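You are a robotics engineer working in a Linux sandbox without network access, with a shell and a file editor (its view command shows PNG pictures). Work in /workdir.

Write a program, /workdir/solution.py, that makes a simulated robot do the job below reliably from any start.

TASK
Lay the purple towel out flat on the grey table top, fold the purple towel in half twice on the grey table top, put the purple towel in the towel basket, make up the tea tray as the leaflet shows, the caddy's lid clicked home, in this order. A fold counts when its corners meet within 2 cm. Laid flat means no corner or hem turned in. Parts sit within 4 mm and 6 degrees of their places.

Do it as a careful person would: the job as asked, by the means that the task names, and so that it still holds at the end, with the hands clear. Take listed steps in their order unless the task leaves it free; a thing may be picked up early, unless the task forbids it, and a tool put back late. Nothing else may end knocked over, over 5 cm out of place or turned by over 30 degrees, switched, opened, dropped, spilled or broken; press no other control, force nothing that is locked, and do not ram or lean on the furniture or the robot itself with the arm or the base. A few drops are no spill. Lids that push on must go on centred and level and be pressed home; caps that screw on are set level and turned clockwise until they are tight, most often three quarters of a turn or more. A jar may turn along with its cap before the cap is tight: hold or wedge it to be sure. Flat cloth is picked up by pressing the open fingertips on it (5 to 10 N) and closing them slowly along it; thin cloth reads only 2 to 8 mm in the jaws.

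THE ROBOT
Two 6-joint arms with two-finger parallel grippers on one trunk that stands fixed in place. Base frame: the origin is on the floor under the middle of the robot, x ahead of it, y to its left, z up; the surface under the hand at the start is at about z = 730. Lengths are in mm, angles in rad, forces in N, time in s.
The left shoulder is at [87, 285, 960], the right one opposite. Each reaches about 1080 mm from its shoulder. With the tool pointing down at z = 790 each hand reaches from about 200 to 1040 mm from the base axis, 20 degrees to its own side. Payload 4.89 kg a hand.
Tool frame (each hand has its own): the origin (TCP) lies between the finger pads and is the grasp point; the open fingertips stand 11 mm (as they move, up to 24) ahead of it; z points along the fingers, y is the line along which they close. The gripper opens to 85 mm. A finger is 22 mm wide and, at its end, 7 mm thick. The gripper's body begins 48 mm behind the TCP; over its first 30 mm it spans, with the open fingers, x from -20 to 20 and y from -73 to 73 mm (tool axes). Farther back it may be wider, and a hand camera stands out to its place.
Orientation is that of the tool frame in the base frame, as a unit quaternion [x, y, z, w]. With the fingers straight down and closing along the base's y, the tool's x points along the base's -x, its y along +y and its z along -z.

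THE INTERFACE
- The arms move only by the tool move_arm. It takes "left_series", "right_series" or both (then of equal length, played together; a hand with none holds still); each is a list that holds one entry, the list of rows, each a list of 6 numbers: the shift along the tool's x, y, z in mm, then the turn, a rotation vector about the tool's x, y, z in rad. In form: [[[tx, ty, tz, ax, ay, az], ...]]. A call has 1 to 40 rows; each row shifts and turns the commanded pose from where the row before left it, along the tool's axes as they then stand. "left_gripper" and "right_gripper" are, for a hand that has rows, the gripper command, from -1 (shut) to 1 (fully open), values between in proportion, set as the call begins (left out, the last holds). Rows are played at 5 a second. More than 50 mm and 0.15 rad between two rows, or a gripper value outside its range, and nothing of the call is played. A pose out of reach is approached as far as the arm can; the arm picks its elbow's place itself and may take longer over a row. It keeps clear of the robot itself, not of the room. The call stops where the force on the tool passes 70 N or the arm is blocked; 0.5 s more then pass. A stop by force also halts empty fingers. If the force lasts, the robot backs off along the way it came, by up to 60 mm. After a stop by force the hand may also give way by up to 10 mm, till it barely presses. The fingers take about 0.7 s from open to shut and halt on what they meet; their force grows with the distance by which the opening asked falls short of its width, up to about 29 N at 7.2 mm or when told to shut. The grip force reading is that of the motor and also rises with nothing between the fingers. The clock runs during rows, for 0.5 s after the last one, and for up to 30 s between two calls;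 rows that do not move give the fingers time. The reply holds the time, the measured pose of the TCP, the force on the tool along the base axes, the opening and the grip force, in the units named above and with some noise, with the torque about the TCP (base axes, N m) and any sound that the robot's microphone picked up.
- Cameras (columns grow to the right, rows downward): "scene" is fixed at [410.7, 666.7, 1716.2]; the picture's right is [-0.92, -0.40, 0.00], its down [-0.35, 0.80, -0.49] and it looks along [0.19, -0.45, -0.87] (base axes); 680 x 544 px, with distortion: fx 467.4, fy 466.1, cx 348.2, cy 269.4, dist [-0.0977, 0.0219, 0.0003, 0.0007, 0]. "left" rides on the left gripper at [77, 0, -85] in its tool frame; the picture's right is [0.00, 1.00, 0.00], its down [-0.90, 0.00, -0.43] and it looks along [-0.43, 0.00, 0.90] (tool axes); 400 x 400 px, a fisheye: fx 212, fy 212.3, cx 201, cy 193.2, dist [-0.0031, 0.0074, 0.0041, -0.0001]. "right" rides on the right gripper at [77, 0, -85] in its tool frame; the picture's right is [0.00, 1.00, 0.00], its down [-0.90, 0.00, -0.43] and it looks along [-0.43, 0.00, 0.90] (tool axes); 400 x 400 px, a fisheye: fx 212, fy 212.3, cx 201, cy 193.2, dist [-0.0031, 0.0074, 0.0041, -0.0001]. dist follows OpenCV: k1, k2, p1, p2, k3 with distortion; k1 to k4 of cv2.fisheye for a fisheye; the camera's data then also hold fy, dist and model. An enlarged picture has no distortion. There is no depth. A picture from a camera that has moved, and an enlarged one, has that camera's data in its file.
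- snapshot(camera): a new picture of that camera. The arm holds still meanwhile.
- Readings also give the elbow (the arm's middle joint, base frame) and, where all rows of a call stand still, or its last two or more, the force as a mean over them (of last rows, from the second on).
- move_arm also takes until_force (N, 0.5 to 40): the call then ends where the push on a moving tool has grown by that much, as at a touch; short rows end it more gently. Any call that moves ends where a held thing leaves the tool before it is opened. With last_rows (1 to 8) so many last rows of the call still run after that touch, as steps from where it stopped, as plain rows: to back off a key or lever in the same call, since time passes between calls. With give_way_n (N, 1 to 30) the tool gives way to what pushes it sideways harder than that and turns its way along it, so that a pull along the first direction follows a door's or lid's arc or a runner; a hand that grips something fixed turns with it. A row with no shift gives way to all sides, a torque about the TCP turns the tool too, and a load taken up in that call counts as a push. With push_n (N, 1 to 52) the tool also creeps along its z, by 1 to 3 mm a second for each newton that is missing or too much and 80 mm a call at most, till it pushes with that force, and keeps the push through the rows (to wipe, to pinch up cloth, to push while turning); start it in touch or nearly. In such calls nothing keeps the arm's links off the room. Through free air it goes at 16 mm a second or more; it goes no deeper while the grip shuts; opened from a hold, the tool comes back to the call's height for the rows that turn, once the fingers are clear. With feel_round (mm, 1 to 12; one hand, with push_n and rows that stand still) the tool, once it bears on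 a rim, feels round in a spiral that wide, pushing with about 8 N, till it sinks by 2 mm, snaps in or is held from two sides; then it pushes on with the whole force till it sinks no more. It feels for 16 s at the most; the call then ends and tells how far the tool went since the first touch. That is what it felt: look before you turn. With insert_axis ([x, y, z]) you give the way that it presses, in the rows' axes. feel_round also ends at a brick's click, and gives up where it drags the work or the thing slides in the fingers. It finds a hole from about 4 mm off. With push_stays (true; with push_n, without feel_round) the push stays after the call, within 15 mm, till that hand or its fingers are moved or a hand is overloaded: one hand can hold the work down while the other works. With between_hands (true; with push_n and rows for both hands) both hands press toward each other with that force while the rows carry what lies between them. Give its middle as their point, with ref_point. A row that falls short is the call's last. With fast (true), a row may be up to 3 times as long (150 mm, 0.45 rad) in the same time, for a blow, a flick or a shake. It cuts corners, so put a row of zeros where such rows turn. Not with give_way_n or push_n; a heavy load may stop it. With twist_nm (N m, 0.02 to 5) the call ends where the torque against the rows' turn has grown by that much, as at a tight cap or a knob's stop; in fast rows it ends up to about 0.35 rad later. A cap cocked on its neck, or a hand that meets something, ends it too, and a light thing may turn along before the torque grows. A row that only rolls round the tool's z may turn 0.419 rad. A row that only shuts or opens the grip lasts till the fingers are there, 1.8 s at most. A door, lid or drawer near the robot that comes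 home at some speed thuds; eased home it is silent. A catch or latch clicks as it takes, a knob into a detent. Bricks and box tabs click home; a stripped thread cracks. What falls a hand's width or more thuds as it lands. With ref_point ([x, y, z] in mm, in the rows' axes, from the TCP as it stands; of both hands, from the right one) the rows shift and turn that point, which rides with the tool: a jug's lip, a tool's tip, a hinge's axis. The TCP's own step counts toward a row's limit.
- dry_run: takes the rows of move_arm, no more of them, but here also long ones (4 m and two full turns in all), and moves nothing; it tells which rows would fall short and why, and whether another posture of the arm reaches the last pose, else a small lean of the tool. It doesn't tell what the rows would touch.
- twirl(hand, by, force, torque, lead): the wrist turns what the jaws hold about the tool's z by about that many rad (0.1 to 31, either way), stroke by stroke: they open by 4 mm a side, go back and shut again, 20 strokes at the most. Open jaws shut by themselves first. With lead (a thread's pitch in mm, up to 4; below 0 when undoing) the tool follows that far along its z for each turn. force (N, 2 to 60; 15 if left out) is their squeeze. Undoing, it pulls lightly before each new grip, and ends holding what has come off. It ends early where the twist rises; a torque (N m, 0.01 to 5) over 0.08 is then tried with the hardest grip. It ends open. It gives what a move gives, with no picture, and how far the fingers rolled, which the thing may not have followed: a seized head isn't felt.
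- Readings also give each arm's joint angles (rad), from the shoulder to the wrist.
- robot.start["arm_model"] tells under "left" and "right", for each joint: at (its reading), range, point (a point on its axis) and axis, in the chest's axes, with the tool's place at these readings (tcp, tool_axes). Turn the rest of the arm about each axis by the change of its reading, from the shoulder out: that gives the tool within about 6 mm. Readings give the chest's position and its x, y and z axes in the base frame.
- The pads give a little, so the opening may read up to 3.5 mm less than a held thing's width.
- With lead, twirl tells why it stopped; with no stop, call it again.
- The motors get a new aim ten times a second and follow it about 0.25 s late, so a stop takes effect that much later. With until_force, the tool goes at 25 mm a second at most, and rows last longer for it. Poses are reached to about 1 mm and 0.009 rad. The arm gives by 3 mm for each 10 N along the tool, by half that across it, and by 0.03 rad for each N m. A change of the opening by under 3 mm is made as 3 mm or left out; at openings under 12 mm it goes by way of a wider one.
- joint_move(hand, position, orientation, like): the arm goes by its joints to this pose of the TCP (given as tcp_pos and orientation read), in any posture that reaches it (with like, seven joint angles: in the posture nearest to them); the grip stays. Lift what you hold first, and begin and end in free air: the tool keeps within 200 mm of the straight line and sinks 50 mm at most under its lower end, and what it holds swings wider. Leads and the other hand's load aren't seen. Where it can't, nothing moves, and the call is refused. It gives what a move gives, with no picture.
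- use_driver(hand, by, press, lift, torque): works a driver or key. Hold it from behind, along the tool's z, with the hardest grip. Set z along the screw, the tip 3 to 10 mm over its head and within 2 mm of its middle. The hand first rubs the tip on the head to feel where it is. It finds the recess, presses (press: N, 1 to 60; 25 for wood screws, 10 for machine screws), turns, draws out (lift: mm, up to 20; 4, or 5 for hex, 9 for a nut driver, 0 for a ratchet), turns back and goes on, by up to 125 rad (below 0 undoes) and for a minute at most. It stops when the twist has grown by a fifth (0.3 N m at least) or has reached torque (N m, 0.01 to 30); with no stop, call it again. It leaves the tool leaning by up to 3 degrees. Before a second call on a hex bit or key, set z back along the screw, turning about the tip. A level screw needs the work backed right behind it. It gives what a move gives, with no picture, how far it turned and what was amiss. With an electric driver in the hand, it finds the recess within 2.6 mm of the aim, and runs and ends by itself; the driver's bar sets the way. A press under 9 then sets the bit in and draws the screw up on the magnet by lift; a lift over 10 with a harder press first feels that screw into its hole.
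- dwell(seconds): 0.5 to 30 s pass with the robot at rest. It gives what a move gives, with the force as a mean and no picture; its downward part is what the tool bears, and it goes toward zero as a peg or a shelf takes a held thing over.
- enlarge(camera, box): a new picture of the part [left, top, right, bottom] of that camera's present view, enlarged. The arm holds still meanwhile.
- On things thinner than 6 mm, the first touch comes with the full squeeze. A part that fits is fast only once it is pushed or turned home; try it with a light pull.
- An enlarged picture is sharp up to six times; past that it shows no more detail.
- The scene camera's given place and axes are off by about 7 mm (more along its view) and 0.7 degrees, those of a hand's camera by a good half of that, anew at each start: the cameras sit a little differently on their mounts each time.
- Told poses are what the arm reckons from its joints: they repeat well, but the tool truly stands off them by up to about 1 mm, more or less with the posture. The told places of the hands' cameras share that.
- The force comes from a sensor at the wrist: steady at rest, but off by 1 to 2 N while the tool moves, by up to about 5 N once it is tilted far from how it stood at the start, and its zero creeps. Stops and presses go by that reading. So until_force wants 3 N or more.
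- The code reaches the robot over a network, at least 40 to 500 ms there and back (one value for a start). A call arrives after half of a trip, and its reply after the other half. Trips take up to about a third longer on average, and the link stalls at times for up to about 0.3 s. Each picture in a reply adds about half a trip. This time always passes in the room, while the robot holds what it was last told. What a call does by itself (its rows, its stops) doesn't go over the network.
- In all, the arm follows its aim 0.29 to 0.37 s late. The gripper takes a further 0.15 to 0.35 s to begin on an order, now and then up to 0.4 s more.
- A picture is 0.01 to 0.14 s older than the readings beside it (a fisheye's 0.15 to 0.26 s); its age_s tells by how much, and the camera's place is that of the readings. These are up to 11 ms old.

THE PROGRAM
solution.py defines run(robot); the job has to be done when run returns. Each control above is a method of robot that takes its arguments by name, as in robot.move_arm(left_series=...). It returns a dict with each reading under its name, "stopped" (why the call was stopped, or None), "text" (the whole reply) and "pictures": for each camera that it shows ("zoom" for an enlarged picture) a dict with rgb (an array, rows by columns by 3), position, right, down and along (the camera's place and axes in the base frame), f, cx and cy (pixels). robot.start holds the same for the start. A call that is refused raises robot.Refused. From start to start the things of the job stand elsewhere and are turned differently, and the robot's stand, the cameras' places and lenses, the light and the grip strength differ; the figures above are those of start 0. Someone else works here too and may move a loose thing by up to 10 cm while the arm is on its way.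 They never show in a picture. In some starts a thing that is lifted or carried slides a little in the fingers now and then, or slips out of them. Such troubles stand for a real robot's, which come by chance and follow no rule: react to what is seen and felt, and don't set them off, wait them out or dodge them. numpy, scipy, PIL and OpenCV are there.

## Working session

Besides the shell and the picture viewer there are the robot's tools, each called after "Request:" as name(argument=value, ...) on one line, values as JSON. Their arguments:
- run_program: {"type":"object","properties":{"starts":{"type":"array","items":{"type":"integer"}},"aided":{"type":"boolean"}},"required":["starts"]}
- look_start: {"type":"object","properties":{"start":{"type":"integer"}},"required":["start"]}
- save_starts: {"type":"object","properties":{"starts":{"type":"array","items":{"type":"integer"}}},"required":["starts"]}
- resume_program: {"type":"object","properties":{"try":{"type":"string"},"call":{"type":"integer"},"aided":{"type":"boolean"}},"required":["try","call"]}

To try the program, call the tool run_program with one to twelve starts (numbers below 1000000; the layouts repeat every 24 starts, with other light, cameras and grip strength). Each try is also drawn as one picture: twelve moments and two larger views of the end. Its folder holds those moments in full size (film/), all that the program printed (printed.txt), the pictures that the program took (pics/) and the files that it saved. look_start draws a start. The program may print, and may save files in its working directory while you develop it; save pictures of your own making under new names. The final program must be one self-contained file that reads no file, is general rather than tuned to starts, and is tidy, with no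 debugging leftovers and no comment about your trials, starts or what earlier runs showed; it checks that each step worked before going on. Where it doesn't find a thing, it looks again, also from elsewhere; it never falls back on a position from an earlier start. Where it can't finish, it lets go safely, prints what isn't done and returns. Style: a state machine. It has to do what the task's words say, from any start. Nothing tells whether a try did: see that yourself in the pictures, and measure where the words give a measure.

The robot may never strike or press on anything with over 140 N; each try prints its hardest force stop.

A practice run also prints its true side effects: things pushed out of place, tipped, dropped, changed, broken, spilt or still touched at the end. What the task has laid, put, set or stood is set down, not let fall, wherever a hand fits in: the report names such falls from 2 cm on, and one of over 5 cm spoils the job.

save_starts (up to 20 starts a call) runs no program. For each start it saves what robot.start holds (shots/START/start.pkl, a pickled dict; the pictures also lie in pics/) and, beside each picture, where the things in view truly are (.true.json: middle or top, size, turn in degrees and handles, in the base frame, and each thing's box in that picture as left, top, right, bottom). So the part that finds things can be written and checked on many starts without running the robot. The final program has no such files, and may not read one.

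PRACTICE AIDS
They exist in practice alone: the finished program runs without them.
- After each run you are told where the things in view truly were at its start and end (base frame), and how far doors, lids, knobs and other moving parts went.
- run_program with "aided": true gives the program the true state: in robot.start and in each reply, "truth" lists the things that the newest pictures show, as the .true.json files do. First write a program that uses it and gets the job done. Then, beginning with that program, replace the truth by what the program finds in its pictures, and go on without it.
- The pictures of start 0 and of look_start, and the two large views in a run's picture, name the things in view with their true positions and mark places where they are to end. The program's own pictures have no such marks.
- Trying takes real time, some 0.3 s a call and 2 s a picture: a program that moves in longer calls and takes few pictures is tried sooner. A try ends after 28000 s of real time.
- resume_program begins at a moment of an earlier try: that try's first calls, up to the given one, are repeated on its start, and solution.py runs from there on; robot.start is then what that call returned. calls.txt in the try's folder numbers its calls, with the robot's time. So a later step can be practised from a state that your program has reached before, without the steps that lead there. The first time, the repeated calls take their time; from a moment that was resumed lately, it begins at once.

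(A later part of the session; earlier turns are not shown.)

```bash
cd /workdir; sed -n 1,30p src/g_job.py; cat src/a4_world.py src/c_survey.py src/d_plan.py
```

```text
# ----------------------------------------------------------------------- job

class Job:
    """The state machine: each state does one step, checks it and names the next state."""

    MOST_VISITS = {"survey": 16, "make_room": 40, "spread": 8, "assemble": 45, "recover": 30}

    def __init__(self, robot):
        self.rig, self.world = Rig(robot), World()
        self.surveyor = Surveyor(self.rig, self.world)
        self.planner = Planner(self.rig, self.world)
        self.mover = Mover(self.rig, self.world)
        self.towel = Towel(self.rig, self.world)
        self.failures = (Trouble, robot.Refused)
        self.corners = None
        self.tray_home = None
        self.stowed = False

    def run(self, state="survey"):
        visits = Counter()
        while state:
            visits[state] += 1
            if visits[state] > self.MOST_VISITS.get(state, 60):
                print(f"Giving up: too many tries at '{state}'.")
                break
            STATE(self, state)
            try:
                state = getattr(self, state)()
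            except Replan as reason:
                print(f"Planning anew: {reason}.")
# --------------------------------------------------------------------- world

@dataclass(eq=False)
class Part:
    kind: str
    place: np.ndarray
    step: Step = None

    def discs(self):
        discs = np.array(BUILDS[self.kind].discs, float)
        discs[:, :2] = turned(discs[:, :2], self.place[3]) + self.place[:2]
        discs[:, 3] += self.place[2]
        return discs


def wall_discs(place, half, height):
    points = local_point(place, rectangle(half - 1.5, height, spacing=6, corner=0)[0])
    return np.insert(points, 2, 3.5, axis=1)


class World:
    """Where everything was last seen."""

    def __init__(self):
        self.front = self.left = self.right = None
        self.leaflet = self.tray = self.basket = self.towel = None
        self.parts = []

    def loose_parts(self):
        return [part for part in self.parts if part.step is None]

    def seated(self, step):
        return next((part for part in self.parts if part.step is step), None)

    def top_parts(self):
        """The seated parts that nothing covers."""
        return list({step.seat: self.seated(step) for step in LEAFLET if self.seated(step)}.values())

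    def set_tray(self, place):
        """Note the tray's place; what is seated on it goes along."""
        for part in self.parts:
            if part.step is not None:
                part.place = carried(part.place, self.tray, place)
        self.tray = place

    def seat(self, step):
        return np.array([*local_point(self.tray, (*step.seat, step.z)), self.tray[3]])

    def towel_discs(self):
        low, high = self.towel.min(0), self.towel.max(0)
        grid = np.mgrid[low[0]:high[0]:20, low[1]:high[1]:20].reshape(2, -1).T
        inside = grid[depth_inside(self.towel, grid) > 4]
        return np.array([(x, y, 14, TABLE_Z + 45) for x, y in inside]).reshape(-1, 4)

    def discs(self, without=None):
        """Everything on the table as upright discs (x, y, radius, top), but for a part or the "towel"."""
        discs = [wall_discs(self.tray, TRAY_HALF, 20), wall_discs(self.basket, BASKET_HALF, 28)]
        discs += [part.discs() for part in self.parts if part is not without]
        if self.towel is not None and without != "towel":
            discs.append(self.towel_discs())
        return np.concatenate(discs)

    def clearance(self, discs, pose, width):
        """The gripper's least gap to the discs, the table and the leaflet; height counts triple."""
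        points = pose[:3] + gripper_points(width) @ tool_axes(pose).T
        discs = discs[np.linalg.norm(discs[:, :2] - pose[:2], axis=1) < 260]
        beside = np.linalg.norm(points[:, None, :2] - discs[:, :2], axis=-1) - discs[:, 2]
        gap = np.maximum(beside, 3 * (points[:, None, 2] - discs[:, 3])).min(initial=99)
        return min(gap, 3 * (points[:, 2].min() - TABLE_Z), self.leaflet_gap(points).min(),
                   points[:, 1].min() - self.right + 30)

    def leaflet_gap(self, points):
        """How far points are before or beside the leaflet, which leans back."""
        x, y, z = turned(points - self.leaflet[:3], -self.leaflet[3]).T
        return np.maximum(0.45 * z - x - 4, np.abs(y) - LEAFLET_WIDTH / 2 - 12)

    def room(self, discs, spots):
        """How much bare table there is round each spot."""
        gaps = (np.linalg.norm(spots[:, None, :2] - discs[:, :2], axis=-1) - discs[:, 2]).min(1)
        x, y = spots[:, 0], spots[:, 1]
        return np.min([gaps, box_gap(spots, self.tray, self.tray[3], TRAY_HALF),
                       box_gap(spots, self.basket, self.basket[3], BASKET_HALF),
                       x - self.front + 18, self.leaflet_gap(at_height(spots, TABLE_Z)),
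                       self.left - y + 18, y - self.right + 18], 0)


# -------------------------------------------------------------------- survey

class Surveyor:
    """Finds the table and the things on it with the hands' cameras."""

    ROUND_KINDS = ("cup", "caddy", "outer lid", "teapot lid", "strainer", "inner lid")

    def __init__(self, rig, world):
        self.rig, self.world = rig, world
        self.calibrated = set()

    def find_table(self):
        """Learn the table's grey and find its front and left edges; the rest follows from its size."""
        for side, y in (("right", -180), ("left", 320)):
            self.rig.greys[side] = None
            self.rig.greys[side] = self.rig.look(side, np.array([760, y]), 190, 420).grey
        for target in ((540, 660), (540, 520), (540, 800), (640, 660), (440, 660)):
            view = self.rig.look("left", np.array(target), 230, 430)
            across = ticks(230, 1.0)
            front = self._edge(view, [line((x, target[1] - 200, TABLE_Z), (x, target[1] - 90, TABLE_Z), 20)
                                      for x in target[0] + across], np.array([1, 0, 0]))
            if front is None:
                continue
            left = self._edge(view, [line((front[0] + 20, y, TABLE_Z), (front[0] + 150, y, TABLE_Z), 20)
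                                     for y in target[1] + across], np.array([0, -1, 0]))
            if left is not None:
                self.world.front, self.world.left = front[0] + TABLE_MARGIN, left[1] - TABLE_MARGIN
                self.world.right = left[1] - TABLE_LENGTH + TABLE_MARGIN
                self.rig.arms["right"].right_limit = self.world.right + 30
                return
        raise Trouble("the table's corner was not found")

    @staticmethod
    def _edge(view, lines, inward):
        lines = np.array(lines)
        bare = [view.share("plain", lines + inward * depth) * view.share("no dark", lines + inward * depth)
                for depth in (4, 9, -4, -9)]
        scores = view.edge_strength(lines, inward, 1.5).mean(-1) * (np.mean(bare[:2], 0) - np.mean(bare[2:], 0))
        return lines[scores.argmax(), 0] if scores.max() > 0.15 else None

    def sweep(self, nudge):
        """Pictures of the whole table, as (hand, picture, target)."""
        world, shots = self.world, []
        for column, y in enumerate(np.linspace(world.left - 140, world.right + 140, 5)):
            side = "left" if y > 0 else "right"
            for depth in (130, 400)[::1 if column % 2 == 0 else -1]:
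                target = np.array([world.front + depth, y, TABLE_Z])
                view = self.rig.look(side, target, 215, 420 - abs(nudge), (0, nudge))
                shots.append((side, view.picture, target))
        return shots

    def find_leaflet(self, shots):
        """The middle and turn of the standing leaflet's foot: a long, bright edge at the back."""
        world, found = self.world, []
        views = [self.rig.view(side, picture) for side, picture, _ in shots]
        grid = at_height(np.stack(np.meshgrid(ticks(110, 2), ticks(600, 6), indexing="ij"), -1), TABLE_Z)
        for yaw in ticks(10, 1):
            points = turned(grid, yaw) + [world.front + 510, (world.left + world.right) / 2, 0]
            edges = sum(view.edge_strength(points, turned((1, 0, 0), yaw), 3, True) for view in views)
            edges = edges / np.maximum(sum(view.shows(points) for view in views), 1)
            scores = cv2.blur(edges, (int(LEAFLET_WIDTH / 6), 1), borderType=cv2.BORDER_CONSTANT)
            found.append((scores.max(), *points.reshape(-1, 3)[scores.argmax()], yaw))
        score, *place = max(found)
        NOTE("leaflet", score, np.array(place))
        return np.array(place) if score > 0.2 else None

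    def candidates(self, shots, kinds, z=TABLE_Z):
        """Every likely sighting on the table as (score, kind, place), best first."""
        world, found = self.world, []
        for side, picture, target in shots:
            view = self.rig.view(side, picture)
            for kind in kinds:
                for place, score in spot(view, kind, at_height(target, z), 250, 2):
                    if 0 < place[0] - world.front < 570 and world.right < place[1] < world.left:
                        found.append((score, kind, place))
        return sorted(found, key=lambda sighting: -sighting[0])

    def calibrate(self, side, sightings):
        """Learn how a camera sits on its hand by seeing one part from several sides."""
        arm = self.rig.arms[side]
        stations = [(0, 0, 0, 875), (90, 40, -60, 875), (150, 20, 50, 875), (-90, 0, 0, 875), (-60, 30, 0, 1040)]

        def poses(place):
            found = []
            for yaw, x, y, z in stations:
                choices = (np.array([*(place[:2] + turned((x + dx, y + dy), yaw)), z, yaw, 0, 0])
                           for dx, dy in ((0, 0), (0, 70), (0, -70), (70, 0), (70, 70), (70, -70)))
                found += [pose for pose in choices if arm.reaches(pose)][:1]
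            return found

        ranked = sorted((sighting for sighting in sightings if sighting[0] > 0.45),
                        key=lambda sighting: -len(poses(sighting[2])))
        for _, kind, place in ranked[:3]:
            seen = []
            for pose in poses(place):
                self.rig.make_way(side, pose)
                self.rig.travel({side: pose}, wait=3)
                middle = place[:3] + UP * SHAPES[kind].outline[0, :, 2].mean()
                view = View(self.rig.picture(side, middle, 60).picture)
                fitted, score, depth = view.fit(SHAPES[kind], place, 20, depth_span=12)
                if score > 0.25:
                    point = at_height(fitted, middle[2])
                    seen.append((view, point + unit(point - view.position) * depth))
            if len(seen) >= 3:
                mount, misfit = self._solve_mount(seen, middle[2])
                if misfit < 3:
                    self.rig.mounts[side] = mount
                    self.calibrated.add(side)
                    return
        raise Trouble(f"the {side} camera could not be calibrated")

    @staticmethod
    def _solve_mount(seen, z):
        def misfits(unknowns):
            mount, point = unknowns[:6], at_height(unknowns[6:], z)
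            parts = [mount[:3] / 4.0, mount[3:] / 0.45]
            for view, sighted in seen:
                measured = (sighted - view.position) @ view.axes
                expected = ((point - view.position) @ view.axes - mount[:3]) @ rotation(np.radians(mount[3:]))
                far = np.linalg.norm(expected)
                parts += [(unit(measured) * far - expected) / 0.4, [(np.linalg.norm(measured) / far - 1) / 0.012]]
            return np.concatenate(parts)

        result = least_squares(misfits, [0] * 6 + list(seen[0][1][:2]), loss="soft_l1")
        return result.x[:6], np.abs(result.fun[6:]).max()

    def survey(self):
        """Find the tray, the basket, the towel and all loose parts. Gives the kinds not found."""
        world, shots = self.world, []
        if world.front is None:
            self.find_table()
        for nudge in (0, 90):
            shots += self.sweep(nudge)
            for side in set(SIDES) - self.calibrated:
                self.calibrate(side, self.candidates(shots, self.ROUND_KINDS))
            missing = self._read(shots)
            if not missing:
                break
        if {"leaflet", "tray", "basket"} & set(missing):
            raise Trouble("not found: " + ", ".join(missing))
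        return missing

    def _read(self, shots):
        world = self.world
        world.leaflet = self.find_leaflet(shots)
        if world.leaflet is None:
            return ["leaflet"]
        trays = self.candidates(shots, ["tray"])
        baskets = self.candidates(shots, ["basket"]) or self.candidates(shots, ["full basket"])
        NOTE("trays", [round(t[0], 2) for t in trays], "baskets", [round(t[0], 2) for t in baskets])
        if not (trays and baskets):
            return ["basket" if trays else "tray"]
        if not world.top_parts() or distance(trays[0][2], world.tray) > 8:
            world.set_tray(trays[0][2])
        world.basket = baskets[0][2]
        outlines = [towel_outline(self.rig.view(side, picture), target, TABLE_Z + 8, world.tray)[0]
                    for side, picture, target in shots]
        world.towel = max((outline for outline in outlines if outline is not None), key=area, default=None)
        world.parts = [part for part in world.parts if part.step is not None]
        wanted = [step.kind for step in LEAFLET if not world.seated(step)]
        for z, on_tray in ((TABLE_Z, False), (TABLE_Z + TRAY_FLOOR, True)):
            for score, kind, place in self.candidates(shots, set(wanted), z):
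                if (kind in wanted and score > (0.5 if on_tray else 0.36)
                        and (box_gap(place, world.tray, world.tray[3], TRAY_HALF) < 0) == on_tray
                        and all(distance(place, part.place) > 36 for part in world.parts)):
                    world.parts.append(Part(kind, place))
                    wanted.remove(kind)
        return wanted + ["towel"] * (world.towel is None)

    def measure(self, kind, place):
        """The exact place of the tray or the basket, from a close look."""
        view = self.rig.look(self.rig.nearer(place), place, 170, 310)
        found = confirm(view, kind, place, 12, 3)
        if found is None:
            raise Trouble(f"the {kind} is not where it was")
        return found

    def check_seat(self, part):
        """See that a part which nothing covers sits in its place; if not, it counts as loose again."""
        seat = self.world.seat(part.step)
        view = self.rig.look(self.rig.nearer(seat), part.place, 115 if part.kind == "teapot" else 80, 250)
        found = confirm(view, part.kind, part.place, 8, 8 * (part.kind == "sweet"))
        KEEP_PART(view, part, part.place, found)
        if found is None:
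            self.world.parts.remove(part)
            raise Trouble(f"the {part.kind} is not in its place")
        if part.kind == "teapot":
            found[3] = teapot_yaw(view, found) or found[3]
        askew = abs(wrap(found[3] - seat[3])) if part.kind in UNROUND else 0
        NOTE("check", part.kind, found[:2] - part.place[:2], askew)
        if distance(found, part.place) > 3 or askew > 4.5:
            part.place, part.step = found, None
            raise Replan(f"the {part.kind} sits too far off its place")


# ------------------------------------------------------------------ planning

LIFT = 115.0
UNROUND = ("teapot", "sweet")


@dataclass
class Grasp:
    """A way to hold a part: the tool's pose with the part at the origin."""

    pose: np.ndarray
    steady: bool
    cost: float = 0.0

    def at(self, place):
        return carried(self.pose, np.zeros(4), place)


@dataclass
class Move:
    part: Part
    side: str
    grasp: Grasp
    target: np.ndarray


def grasps(kind):
    """All ways to hold a kind of part. Only steady ones are exact enough for the tray."""
    build, found = BUILDS[kind], []
    if kind == "teapot":
        # It is wider than the jaws: they pinch its sloping shoulder, clear of handle and spout.
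        for direction, flip in product((-135, *range(-50, 150, 15)), (1, -1)):
            tip = at_height(heading(direction) * 34, build.tip_z)
            found.append(Grasp(tip_pose(tip, build.width, direction - 90 * flip, 0, 28 * flip), True))
        return found
    yaws = (0, 180, 20, -20, 160, 200, 35, -35, 145, 215) if kind == "sweet" else range(0, 360, 15)
    for yaw, lean in product(yaws, (0, 15, -15, 25, -25, 35, -35, 45, -45)):
        # The low corner of a leaning fingertip takes the place of its middle.
        sine = np.sin(np.radians(lean))
        tip = at_height(heading(yaw) * 6 * np.sign(lean), build.tip_z + 11 * abs(sine))
        askew = abs(wrap(yaw, 180)) if kind == "sweet" else 0
        for offset in ((-22, 0) if kind == "sweet" and not askew else (0,)):
            steady = not lean and (kind != "sweet" or offset < 0)
            found.append(Grasp(tip_pose(tip + [offset, 0, 0], build.width, yaw, lean), steady,
                               abs(lean) + 1.5 * askew + 5 * (offset < 0)))
    return found


def openings(kind):
    """How wide the jaws open to take a part and to let go of it."""
    width = BUILDS[kind].width
    taking, leaving = {"teapot": (20, 14), "sweet": (36, 7)}.get(kind, (22, 11))
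    return min(width + taking, FULL_OPEN), width + leaving


class Planner:
    """Chooses the hand, the grasp and the spot for moving a part."""

    def __init__(self, rig, world):
        self.rig, self.world = rig, world

    def _cost(self, side, pose, width, discs, picking):
        """What a pose costs, or None if it is out of reach or too tight."""
        arm = self.rig.arms[side]
        above = [shifted(pose, UP * LIFT)] + [backed_off(pose, LIFT)] * picking
        if not all(arm.reaches(each) for each in (pose, *above)):
            return None
        approach = (0, 25, 60) if picking and pose[4:].any() else (0,)
        gap = min(self.world.clearance(discs, backed_off(pose, back), width) for back in approach)
        return None if gap < 3 + 2 * picking else 0.08 * abs(arm.posture(pose)[2]) - 1.5 * min(gap, 18)

    def picks(self, part, place, discs, steady_only):
        """The ways to take a part from a place as (cost, hand, grasp), cheapest first."""
        found = []
        for side, grasp in product(SIDES, grasps(part.kind)):
            if grasp.steady or not steady_only:
                cost = self._cost(side, grasp.at(place), openings(part.kind)[0], discs, True)
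                if cost is not None:
                    found.append((cost + grasp.cost, side, grasp))
        return sorted(found, key=lambda pick: pick[0])

    def _best_move(self, part, picks, target, discs):
        """The cheapest pick that can also put the part on a target; round parts may turn."""
        round_part = part.kind not in UNROUND
        moves, tried = [], set()
        for pick_cost, side, grasp in picks:
            if round_part and (side, grasp.pose[4]) in tried:
                continue
            tried.add((side, grasp.pose[4]))
            for yaw in np.arange(0, 360, 10) if round_part else [target[3]]:
                place = np.array([*target[:3], yaw])
                cost = self._cost(side, grasp.at(place), openings(part.kind)[1], discs, False)
                if cost is not None:
                    turn = abs(wrap(yaw - part.place[3]))
                    moves.append((pick_cost + cost + 0.02 * turn, Move(part, side, grasp, place)))
            if moves and (round_part or len(moves) > 3):
                break
        return min(moves, key=lambda move: move[0], default=(0, None))[1]

    def to_seat(self, part, seat, start=None):
        discs = self.world.discs(without=part)
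        return self._best_move(part, self.picks(part, part.place if start is None else start, discs, True), seat, discs)

    def to_spot(self, part, keep_out=None, seat=None):
        """A move to bare table, outside a region; if a seat is given, to where it is one move away."""
        world = self.world
        discs = world.discs(without=part)
        picks = self.picks(part, part.place, discs, False)
        grid = np.mgrid[world.front:world.front + 500:20, world.right:world.left:20]
        spots = grid.reshape(2, -1).T
        radius = {"teapot": 92, "sweet": 42}.get(part.kind, 30)
        room = world.room(discs, spots) - radius
        usable = room > (12 if part.kind == "teapot" else 30)
        if keep_out is not None:
            usable &= keep_out(spots) > radius
        tray_arm = self.rig.arms[self.rig.nearer(world.tray)]
        stretch = np.linalg.norm(spots - tray_arm.base[:2], axis=1)
        costs = (np.linalg.norm(spots - part.place[:2], axis=1) * 0.3 - 2 * np.minimum(room, 48)
                 + 250 * (stretch > 880) + np.maximum(stretch - 780, 0))
        turns = sorted(range(-180, 180, 20), key=abs) if part.kind in UNROUND else [0]
        reach = {side: self.rig.arms[side].base[:2] for _, side, _ in picks}
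        tried = []
        for spot_ in spots[usable][np.argsort(costs[usable])]:
            if (all(distance(spot_, base) > 1050 for base in reach.values())
                    or any(distance(spot_, other) < 35 for other in tried)):
                continue
            tried.append(spot_)
            for turn in turns:
                target = np.array([*spot_, TABLE_Z, part.place[3] + turn])
                move = self._best_move(part, picks[:40], target, discs)
                if move and (seat is None or self.to_seat(part, seat, move.target)):
                    return move
            if len(tried) > 80:
                break
        return None
```

```bash
cd /workdir; cat src/e_parts.py src/a3_things.py
```

```text
# --------------------------------------------------------------------- parts

class Mover:
    """Takes parts from one place to another."""

    def __init__(self, rig, world):
        self.rig, self.world = rig, world
        self.holding = None

    def locate(self, move):
        """Take a part's exact place from a picture made on the way to it."""
        rig, part, side = self.rig, move.part, move.side
        hover = backed_off(move.grasp.at(part.place), LIFT)
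        rig.make_way(side, hover)
        rig.travel({side: hover}, grip=openings(part.kind)[0], wait=3)
        view = rig.picture(side, part.place[:3] + UP * 25, 110 if part.kind == "teapot" else 70)
        sightings = spot(view, part.kind, part.place, 16)
        found = sightings[0][0] if sightings else confirm(view, part.kind, part.place)
        if found is None:
            KEEP_FAIL(view, part.kind, part.place)
            raise Trouble(f"the {part.kind} is not where it was")
        if part.kind not in UNROUND:
            found[3] = part.place[3]
        turn, part.place = abs(wrap(found[3] - part.place[3])), found
        if turn > 12:
            raise Replan(f"the {part.kind} is turned otherwise than was thought")

    def pick(self, move):
        rig, part, side = self.rig, move.part, move.side
        build = BUILDS[part.kind]
        for _ in range(2):
            self.locate(move)
            pose = move.grasp.at(part.place)
            rig.go(side, backed_off(pose, 55), wait=2)
            still = confirm(rig.picture(side, part.place[:3] + UP * 25, 70), part.kind, part.place, 6)
            if still is not None and distance(still, part.place) < 3:
                break
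            NOTE("SECOND LOOK", part.kind, None if still is None else still[:2] - part.place[:2])
        if rig.go(side, pose, until_force=6):
            rig.go(side, backed_off(rig.pose(side), 50))
            raise Trouble(f"the fingers met something on the way to the {part.kind}")
        rig.settle(side, pose)
        rig.grip([side], 0, wait=5)
        if not build.fills(rig.width(side)):
            raise Trouble(f"the {part.kind} is not properly between the fingers")
        self.holding = move
        rig.go(side, shifted(pose, UP * 25), speed=60)
        rig.go(side, with_height(pose, self.carry_height(move)))

    def carry_height(self, move):
        """The tool's height at which the part passes over all that is on the way."""
        discs = self.world.discs(without=move.part)
        near = segment_gap(discs, move.part.place, move.target) < discs[:, 2] + 170
        foot = discs[near, 3].max(initial=TABLE_Z + 64) + 16
        return max(foot, move.target[2] + 45) + move.grasp.pose[2]

    def carry(self, move):
        """Bring the part to where the camera sees past it onto its target."""
        pose = with_height(move.grasp.at(move.target), self.carry_height(move))
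        aside = at_height(heading(pose[3]), 0.0)
        peek = next((each for each in (shifted(pose, aside * shift) for shift in (55, 30))
                     if not pose[4] and self.rig.arms[move.side].reaches(each)), pose)
        self.rig.make_way(move.side, peek)
        self.rig.go(move.side, peek, speed=170, wait=3)
        if not BUILDS[move.part.kind].fills(self.rig.width(move.side)):
            self.holding = None
            raise Trouble(f"the {move.part.kind} has slipped out")

    def hold_now(self, move):
        """The grasp as it is by now: a part may have slid in the fingers."""
        side, kind = move.side, move.part.kind
        pose = self.rig.pose(side)
        expected = carried(np.zeros(6), move.grasp.pose, pose)[:4]
        middle = expected[:3] + UP * SHAPES[kind].outline[0, :, 2].mean()
        view = self.rig.picture(side, middle, 55)
        place, score, depth = view.fit(SHAPES[kind], expected, 10, 4 * (kind == "sweet"), 8)
        place[:3] += unit(middle - view.position) * depth
        NOTE("in hand", kind, turned(place[:3] - expected[:3], -pose[3]), place[3] - expected[3], depth, score, TRUE_OFF(kind, expected, pose))
        if score < 0.3 or distance(place, expected) < 3.5 + 1.5 * (kind == "sweet"):
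            return move.grasp
        return Grasp(carried(pose, place, np.zeros(4)), True)

    def touch_down(self, side, pose, start=22.0):
        """Lower a part from above a pose until it touches. Gives how far above the pose that was."""
        rig = self.rig
        rig.go(side, shifted(pose, UP * start), speed=120)
        rig.settle(side, shifted(pose, UP * start))
        if not rig.go(side, shifted(pose, -UP * 8), speed=14, until_force=4):
            raise Trouble("the part found nothing to stand on")
        return rig.pose(side)[2] - pose[2]

    def release(self, move, place):
        rig, side = self.rig, move.side
        rig.grip([side], openings(move.part.kind)[1], wait=4)
        self.holding = None
        move.part.place = np.array(place)
        pose = rig.pose(side)
        clear = backed_off(pose, 30) if move.part.kind == "teapot" else shifted(pose, UP * 30)
        rig.go(side, clear, speed=80)
        rig.go(side, with_height(clear, rig.SAFE_Z))

    def park(self, move):
        """Set a part on a bare spot of the table."""
        rig, side = self.rig, move.side
        self.pick(move)
        self.carry(move)
        view = rig.picture(side, move.target[:3], 80)
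        if view.share("plain", move.target[:3] + ring(0, 34, 0, 60)) < 0.6:
            raise Trouble("the spot for a part is no longer free")
        self.set_down(move, move.target)

    def set_down(self, move, place):
        pose = move.grasp.at(place)
        self.rig.go(move.side, with_height(pose, self.rig.pose(move.side)[2]))
        NOTE("set down", move.part.kind, self.touch_down(move.side, pose))
        self.release(move, place)

    def put_back(self):
        """After trouble, set a part that is still held back where it came from."""
        move = self.holding
        if move and BUILDS[move.part.kind].fills(self.rig.width(move.side)):
            here = self.rig.pose(move.side)
            self.rig.go(move.side, with_height(here, max(here[2], self.carry_height(move))), speed=80)
            self.set_down(move, move.part.place)
        self.holding = None

    def seat(self, move, step):
        """Set a part into its place on the tray."""
        rig, side = self.rig, move.side
        self.pick(move)
        self.carry(move)
        grasp = self.hold_now(move)
        socket = np.array([*move.target[:2], TABLE_Z + step.socket_z, self.world.tray[3]])
        view = rig.picture(side, socket[:3] + UP * SHAPES[step.socket].outline[0, :, 2].mean(), 65)
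        socket = confirm(view, step.socket, socket)
        if socket is None:
            raise Trouble(f"the place for the {step.kind} is not where it was")
        NOTE("socket", step.socket, socket[:2] - move.target[:2])
        place = np.array([*socket[:2], *move.target[2:]])
        pose, snaps = grasp.at(place), rig.snaps
        if step.kind == "sweet":
            # The teapot's handle overhangs this place: come down beside it and slide under.
            beside = shifted(pose, turned((0, -20, 17), place[3]))
            rig.go(side, with_height(beside, rig.pose(side)[2]))
            if rig.go(side, beside, shifted(pose, UP * 17), until_force=4):
                raise Trouble("the sweet met something on its way under the handle")
            early = self.touch_down(side, pose, 17)
        else:
            rig.go(side, with_height(pose, rig.pose(side)[2]))
            early = self.touch_down(side, pose, 42 if step.kind == "strainer" else 24)
        NOTE("seated", step.kind, early)
        if early > 2.5 and step.kind in ("caddy", "cup", "inner lid", "teapot lid"):
            # It stands on the rim of its place.
            rig.grip([side], 0, wait=4, push_n=8, feel_round=3)
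            NOTE("felt", rig.pose(side)[:3] - pose[:3])
        if step.kind == "outer lid":
            self.press_home(side, snaps)
            NOTE("pressed", rig.pose(side)[2] - pose[2], rig.snaps - snaps)
        self.release(move, place)

    def press_home(self, side, snaps):
        """Press the held lid down until the microphone has heard more than so many snaps."""
        for options in ({"push_n": 25}, {"push_n": 32, "feel_round": 3}):
            self.rig.grip([side], 0, wait=6, **options)
            if self.rig.snaps > snaps:
                return
        raise Trouble("the caddy's lid did not click")

    def slide_tray(self, shift):
        """Pull the empty tray sideways by its wall."""
        rig, world = self.rig, self.world
        side = rig.nearer(world.tray)
        quarter = max(range(4), key=lambda each: heading(world.tray[3] + 90 * each)[1] * shift)
        outward = world.tray[3] + 90 * quarter
        wall = at_height(world.tray[:2] + heading(outward) * (TRAY_HALF[quarter % 2] - 2), TABLE_Z + 13.5)
        pose = tip_pose(wall, 4, wrap(outward - 90, 180))
        rig.make_way(side, pose)
        rig.travel({side: shifted(pose, UP * 40)}, grip=22)
        if rig.go(side, pose, until_force=6):
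            raise Trouble("the fingers met something on the way to the tray's wall")
        rig.grip([side], 0, wait=5)
        if not 1 < rig.width(side) < 9:
            raise Trouble("the tray's wall is not between the fingers")
        rig.go(side, shifted(pose, (0, shift, 1)), speed=50)
        rig.grip([side], 22)
        rig.go(side, shifted(rig.pose(side), UP * 40))
        world.set_tray(world.tray + [0, shift, 0, 0])


# -------------------------------------------------------------------- things
# Each thing is described in its own frame: the origin is the middle of its foot.

TRAY_HALF = np.array([120.0, 90.0])
TRAY_FLOOR = 8.0
BASKET_HALF = np.array([105.0, 105.0])
TEAPOT_SEAT, CADDY_SEAT, SWEET_SEAT = (-45, 22), (66, 42), (-62, -60)
CUP_SEATS = ((15, -50), (80, -35))
TOWEL_SIDE = 316.0
LEAFLET_WIDTH = 420.0
HANDLE = line((0, -56, 44), (0, -82, 55))
SPOUT = line((-50, 0, 45), (-60, 0, 55), 3)

SHAPES = {
    "teapot": Shape(joined(circle(27.8, 60), circle(31, 60, count=24)),
                    [("clay", ring(31, 39, 52), 0.55), ("dark", ring(0, 22, 60), 0.5)]),
    "strainer": Shape(joined(circle(23.6, 38), circle(31.2, 38)),
                      [("dark", ring(12, 22, 38), 0.15), ("steel", ring(0, 30, 38), 0.85),
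                       ("no dark", ring(25.5, 29.5, 38), 0.6), ("no green", ring(0, 22, 38), 0.7)]),
    "teapot lid": Shape(circle(29, 8),
                        [("clay", ring(0, 25, 10), 0.8), ("no clay", ring(34, 40, 8), 0.7)]),
    "caddy": Shape(joined(circle(22.2, 64.5), circle(24.8, 64.5, count=24)),
                   [("dark", ring(0, 18, 64), 0.8), ("no warm", ring(0, 18, 64), 0.6),
                    ("warm", circle(27.5, 50, count=24)[0], 0.12)]),
    "inner lid": Shape(joined(circle(25, 8), circle(6.3, 17.5, count=24)),
                       [("yellow", ring(0, 4, 16, 8), 0.6), ("steel", ring(12, 22, 8), 0.7)]),
    "outer lid": Shape(circle(28.7, 31),
                       [("warm", ring(0, 25, 31), 0.6), ("copper", ring(0, 26, 31), 0.2),
                        ("no clay", ring(0, 25, 31), 0.6), ("no warm", ring(40, 46, 20), 0.5)]),
    "cup": Shape(joined(circle(24.8, 56), circle(27.5, 56, count=24)),
                 [("green", ring(17, 26, 56), 0.6), ("no warm", circle(27.5, 50, count=24)[0], 0.92)]),
    "sweet": Shape(rectangle((40, 10), 17, spacing=4),
                   [("yellow", line((-36, 0, 17), (-28, 0, 17), 3), 0.6),
                    ("yellow", line((28, 0, 17), (36, 0, 17), 3), 0.6),
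                    ("no yellow", line((-16, 0, 17), (16, 0, 17)), 0.7),
                    ("no yellow", rectangle((54, 25), 10, spacing=20)[0], 0.7)],
                   period=180, turn_step=8),
    "tray": Shape(joined(rectangle(TRAY_HALF, 20, spacing=12),
                         dark_ring(29.2, 33.6, 10, TEAPOT_SEAT), dark_ring(29.8, 34.2, 10, CADDY_SEAT),
                         *[dark_ring(19.2, 23.5, 10, seat) for seat in CUP_SEATS]),
                  [("red", rectangle(TRAY_HALF - 8, 14, spacing=120, corner=25)[0], 0.55),
                   ("red", rectangle(TRAY_HALF - 6, 16, spacing=30)[0], 0.55),
                   ("no red", rectangle(TRAY_HALF + 12, 16, spacing=30)[0], 0.85)],
                  signed=True, least_score=0.2, spacing=8, period=360, turn_step=4),
    "basket": Shape(joined(rectangle(BASKET_HALF, 28, corner=20),
                           rectangle(BASKET_HALF - 4, 28, corner=20)),
                    [("warm", rectangle(BASKET_HALF - 12, 20, spacing=120, corner=15)[0], 0.85),
                     ("yellow", ring(0, 90, 4), 0.5),
                     ("no warm", rectangle(BASKET_HALF + 14, 20, spacing=30)[0], 0.7)],
                    least_score=0.15, spacing=8, period=90, turn_step=4.5),
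}


BRACKETS = joined(rectangle((45.3, 14.9), 2, spacing=4), rectangle((41, 10.9), 2, spacing=4) * [[[1]], [[-1]]])
SHAPES.update({
    "full basket": Shape(SHAPES["basket"].outline,
                         [("purple", ring(0, 60, 20, 8), 0.3),
                          ("warm", rectangle(BASKET_HALF - 6, 24, spacing=30)[0], 0.4),
                          ("no warm", rectangle(BASKET_HALF + 14, 20, spacing=30)[0], 0.7)],
                         least_score=0.12, spacing=8, period=90, turn_step=4.5),
    "large ring": Shape(dark_ring(29.5, 33.9, 2, (0, 0)), [], signed=True),
    "small ring": Shape(dark_ring(19.2, 23.5, 2, (0, 0)), [], signed=True),
    "brackets": Shape(BRACKETS[:, np.abs(BRACKETS[0, :, 0]) > 22], [], signed=True, least_score=0.15),
})


@dataclass
class Build:
    """A part's bulk as upright discs (x, y, radius, height), and how the fingers hold it."""

    discs: list
    tip_z: float
    width: float

    def fills(self, opening):
        return abs(opening - self.width) < min(5.0, 0.6 * self.width)


BUILDS = {
    "teapot": Build([(0, 0, 45, 52), (0, 0, 32, 60), (-54, 0, 11, 62),
                     (0, -54, 11, 54), (0, -66, 12, 60), (0, -77, 13, 66)], 46, 5.7),
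    "strainer": Build([(0, 0, 32, 38)], 34, 62),
    "teapot lid": Build([(0, 0, 29, 14), (0, 0, 9, 29)], 19, 15.6),
    "caddy": Build([(0, 0, 29, 64)], 30, 58),
    "inner lid": Build([(0, 0, 25, 8), (0, 0, 7, 18)], 9, 12.9),
    "outer lid": Build([(0, 0, 29, 31)], 15, 56.7),
    "cup": Build([(0, 0, 28, 56)], 36, 55),
    "sweet": Build([(x, 0, 12.5, 17) for x in (-30, -15, 0, 15, 30)], 9, 20),
}


@dataclass
class Step:
    """A step of the leaflet: what goes where on the tray, how high, and into what."""

    kind: str
    seat: tuple
    z: float
    socket: str
    socket_z: float = TRAY_FLOOR


LEAFLET = [
    Step("teapot", TEAPOT_SEAT, TRAY_FLOOR, "large ring"),
    Step("strainer", TEAPOT_SEAT, 32, "teapot"),
    Step("teapot lid", TEAPOT_SEAT, 63, "strainer", 32),
    Step("caddy", CADDY_SEAT, TRAY_FLOOR, "large ring"),
    Step("inner lid", CADDY_SEAT, 66, "caddy"),
    Step("outer lid", CADDY_SEAT, 58, "inner lid", 66),
    Step("cup", CUP_SEATS[0], TRAY_FLOOR, "small ring"),
    Step("cup", CUP_SEATS[1], TRAY_FLOOR, "small ring"),
    Step("sweet", SWEET_SEAT, TRAY_FLOOR, "brackets"),
]


def teapot_yaw(view, place):
    """The turn at which handle and spout lie on clay, or None."""
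    yaws = np.arange(360.0)
    handle, spout = (view.share("clay", np.array([turned(points, yaw) for yaw in yaws]) + place[:3])
                     for points in (HANDLE, SPOUT))
    best = yaws[np.argmax(handle + 0.4 * spout)]
    weights = handle ** 2 * (np.abs(wrap(yaws - best)) < 25)
    if weights.max() < 0.4:
        return None
    return best + np.average(wrap(yaws - best), weights=weights)


def sweet_yaw(view, place):
    """The turn at which the label's first and densest character lies toward -x."""
    across = np.linspace(-5, 5, 9)
    patch = np.concatenate([line((-20, y, 17), (-12, y, 17)) for y in across])
    light = [view.sample(view.tones, turned(patch, yaw) + place[:3]).mean()
             for yaw in (place[3], place[3] + 180)]
    return place[3] + 180 * int(np.argmin(light))


def spot(view, kind, centre, radius, count=1):
    """Where things of a kind stand round a point: a list of (place, score)."""
    found = []
    for place, score in view.find(SHAPES[kind], centre, radius, count):
        yaw = {"teapot": teapot_yaw, "sweet": sweet_yaw}.get(kind, lambda *_: place[3])(view, place)
        if yaw is not None:
            found.append((np.array([*place[:3], wrap(yaw)]), score))
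    return found


def confirm(view, kind, place, span=8.0, turn_span=0.0):
    """The exact place of a thing that is expected close to a place, or None."""
    shape = SHAPES[kind]
    place, score, _ = view.fit(shape, place, span, turn_span)
    for colour, points, least in shape.patches[:1]:
        if view.share(colour, local_point(place, points)) < 0.7 * least:
            return None
    return place if score > shape.least_score else None


def towel_outline(view, centre, z, tray):
    """The outline of the largest purple patch and whether all of it is in view."""
    axis = ticks(330, 1.5)
    points = at_height(np.stack(np.meshgrid(axis, axis), -1) + centre[:2], z)
    purple = (view.sample(view.mask("purple"), points) > 0.5) & (box_gap(points, tray, tray[3], TRAY_HALF) > 0)
    purple = cv2.morphologyEx(purple.astype(np.uint8), cv2.MORPH_CLOSE, np.ones((5, 5), np.uint8))
    contours, _ = cv2.findContours(purple, cv2.RETR_EXTERNAL, cv2.CHAIN_APPROX_NONE)
    contour = max(contours, key=cv2.contourArea, default=None)
    if contour is None or cv2.contourArea(contour) * 1.5 ** 2 < 60 ** 2:
        return None, False
    outline = points[contour[:, 0, 1], contour[:, 0, 0]]
    return outline[:, :2], bool(view.shows(outline, 4).all())


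def area(outline):
    return cv2.contourArea(outline.astype(np.float32))


def depth_inside(outline, points):
    """How far points lie inside an outline; negative outside."""
    contour = outline.astype(np.float32)
    return np.array([cv2.pointPolygonTest(contour, (float(x), float(y)), True) for x, y in points])
```

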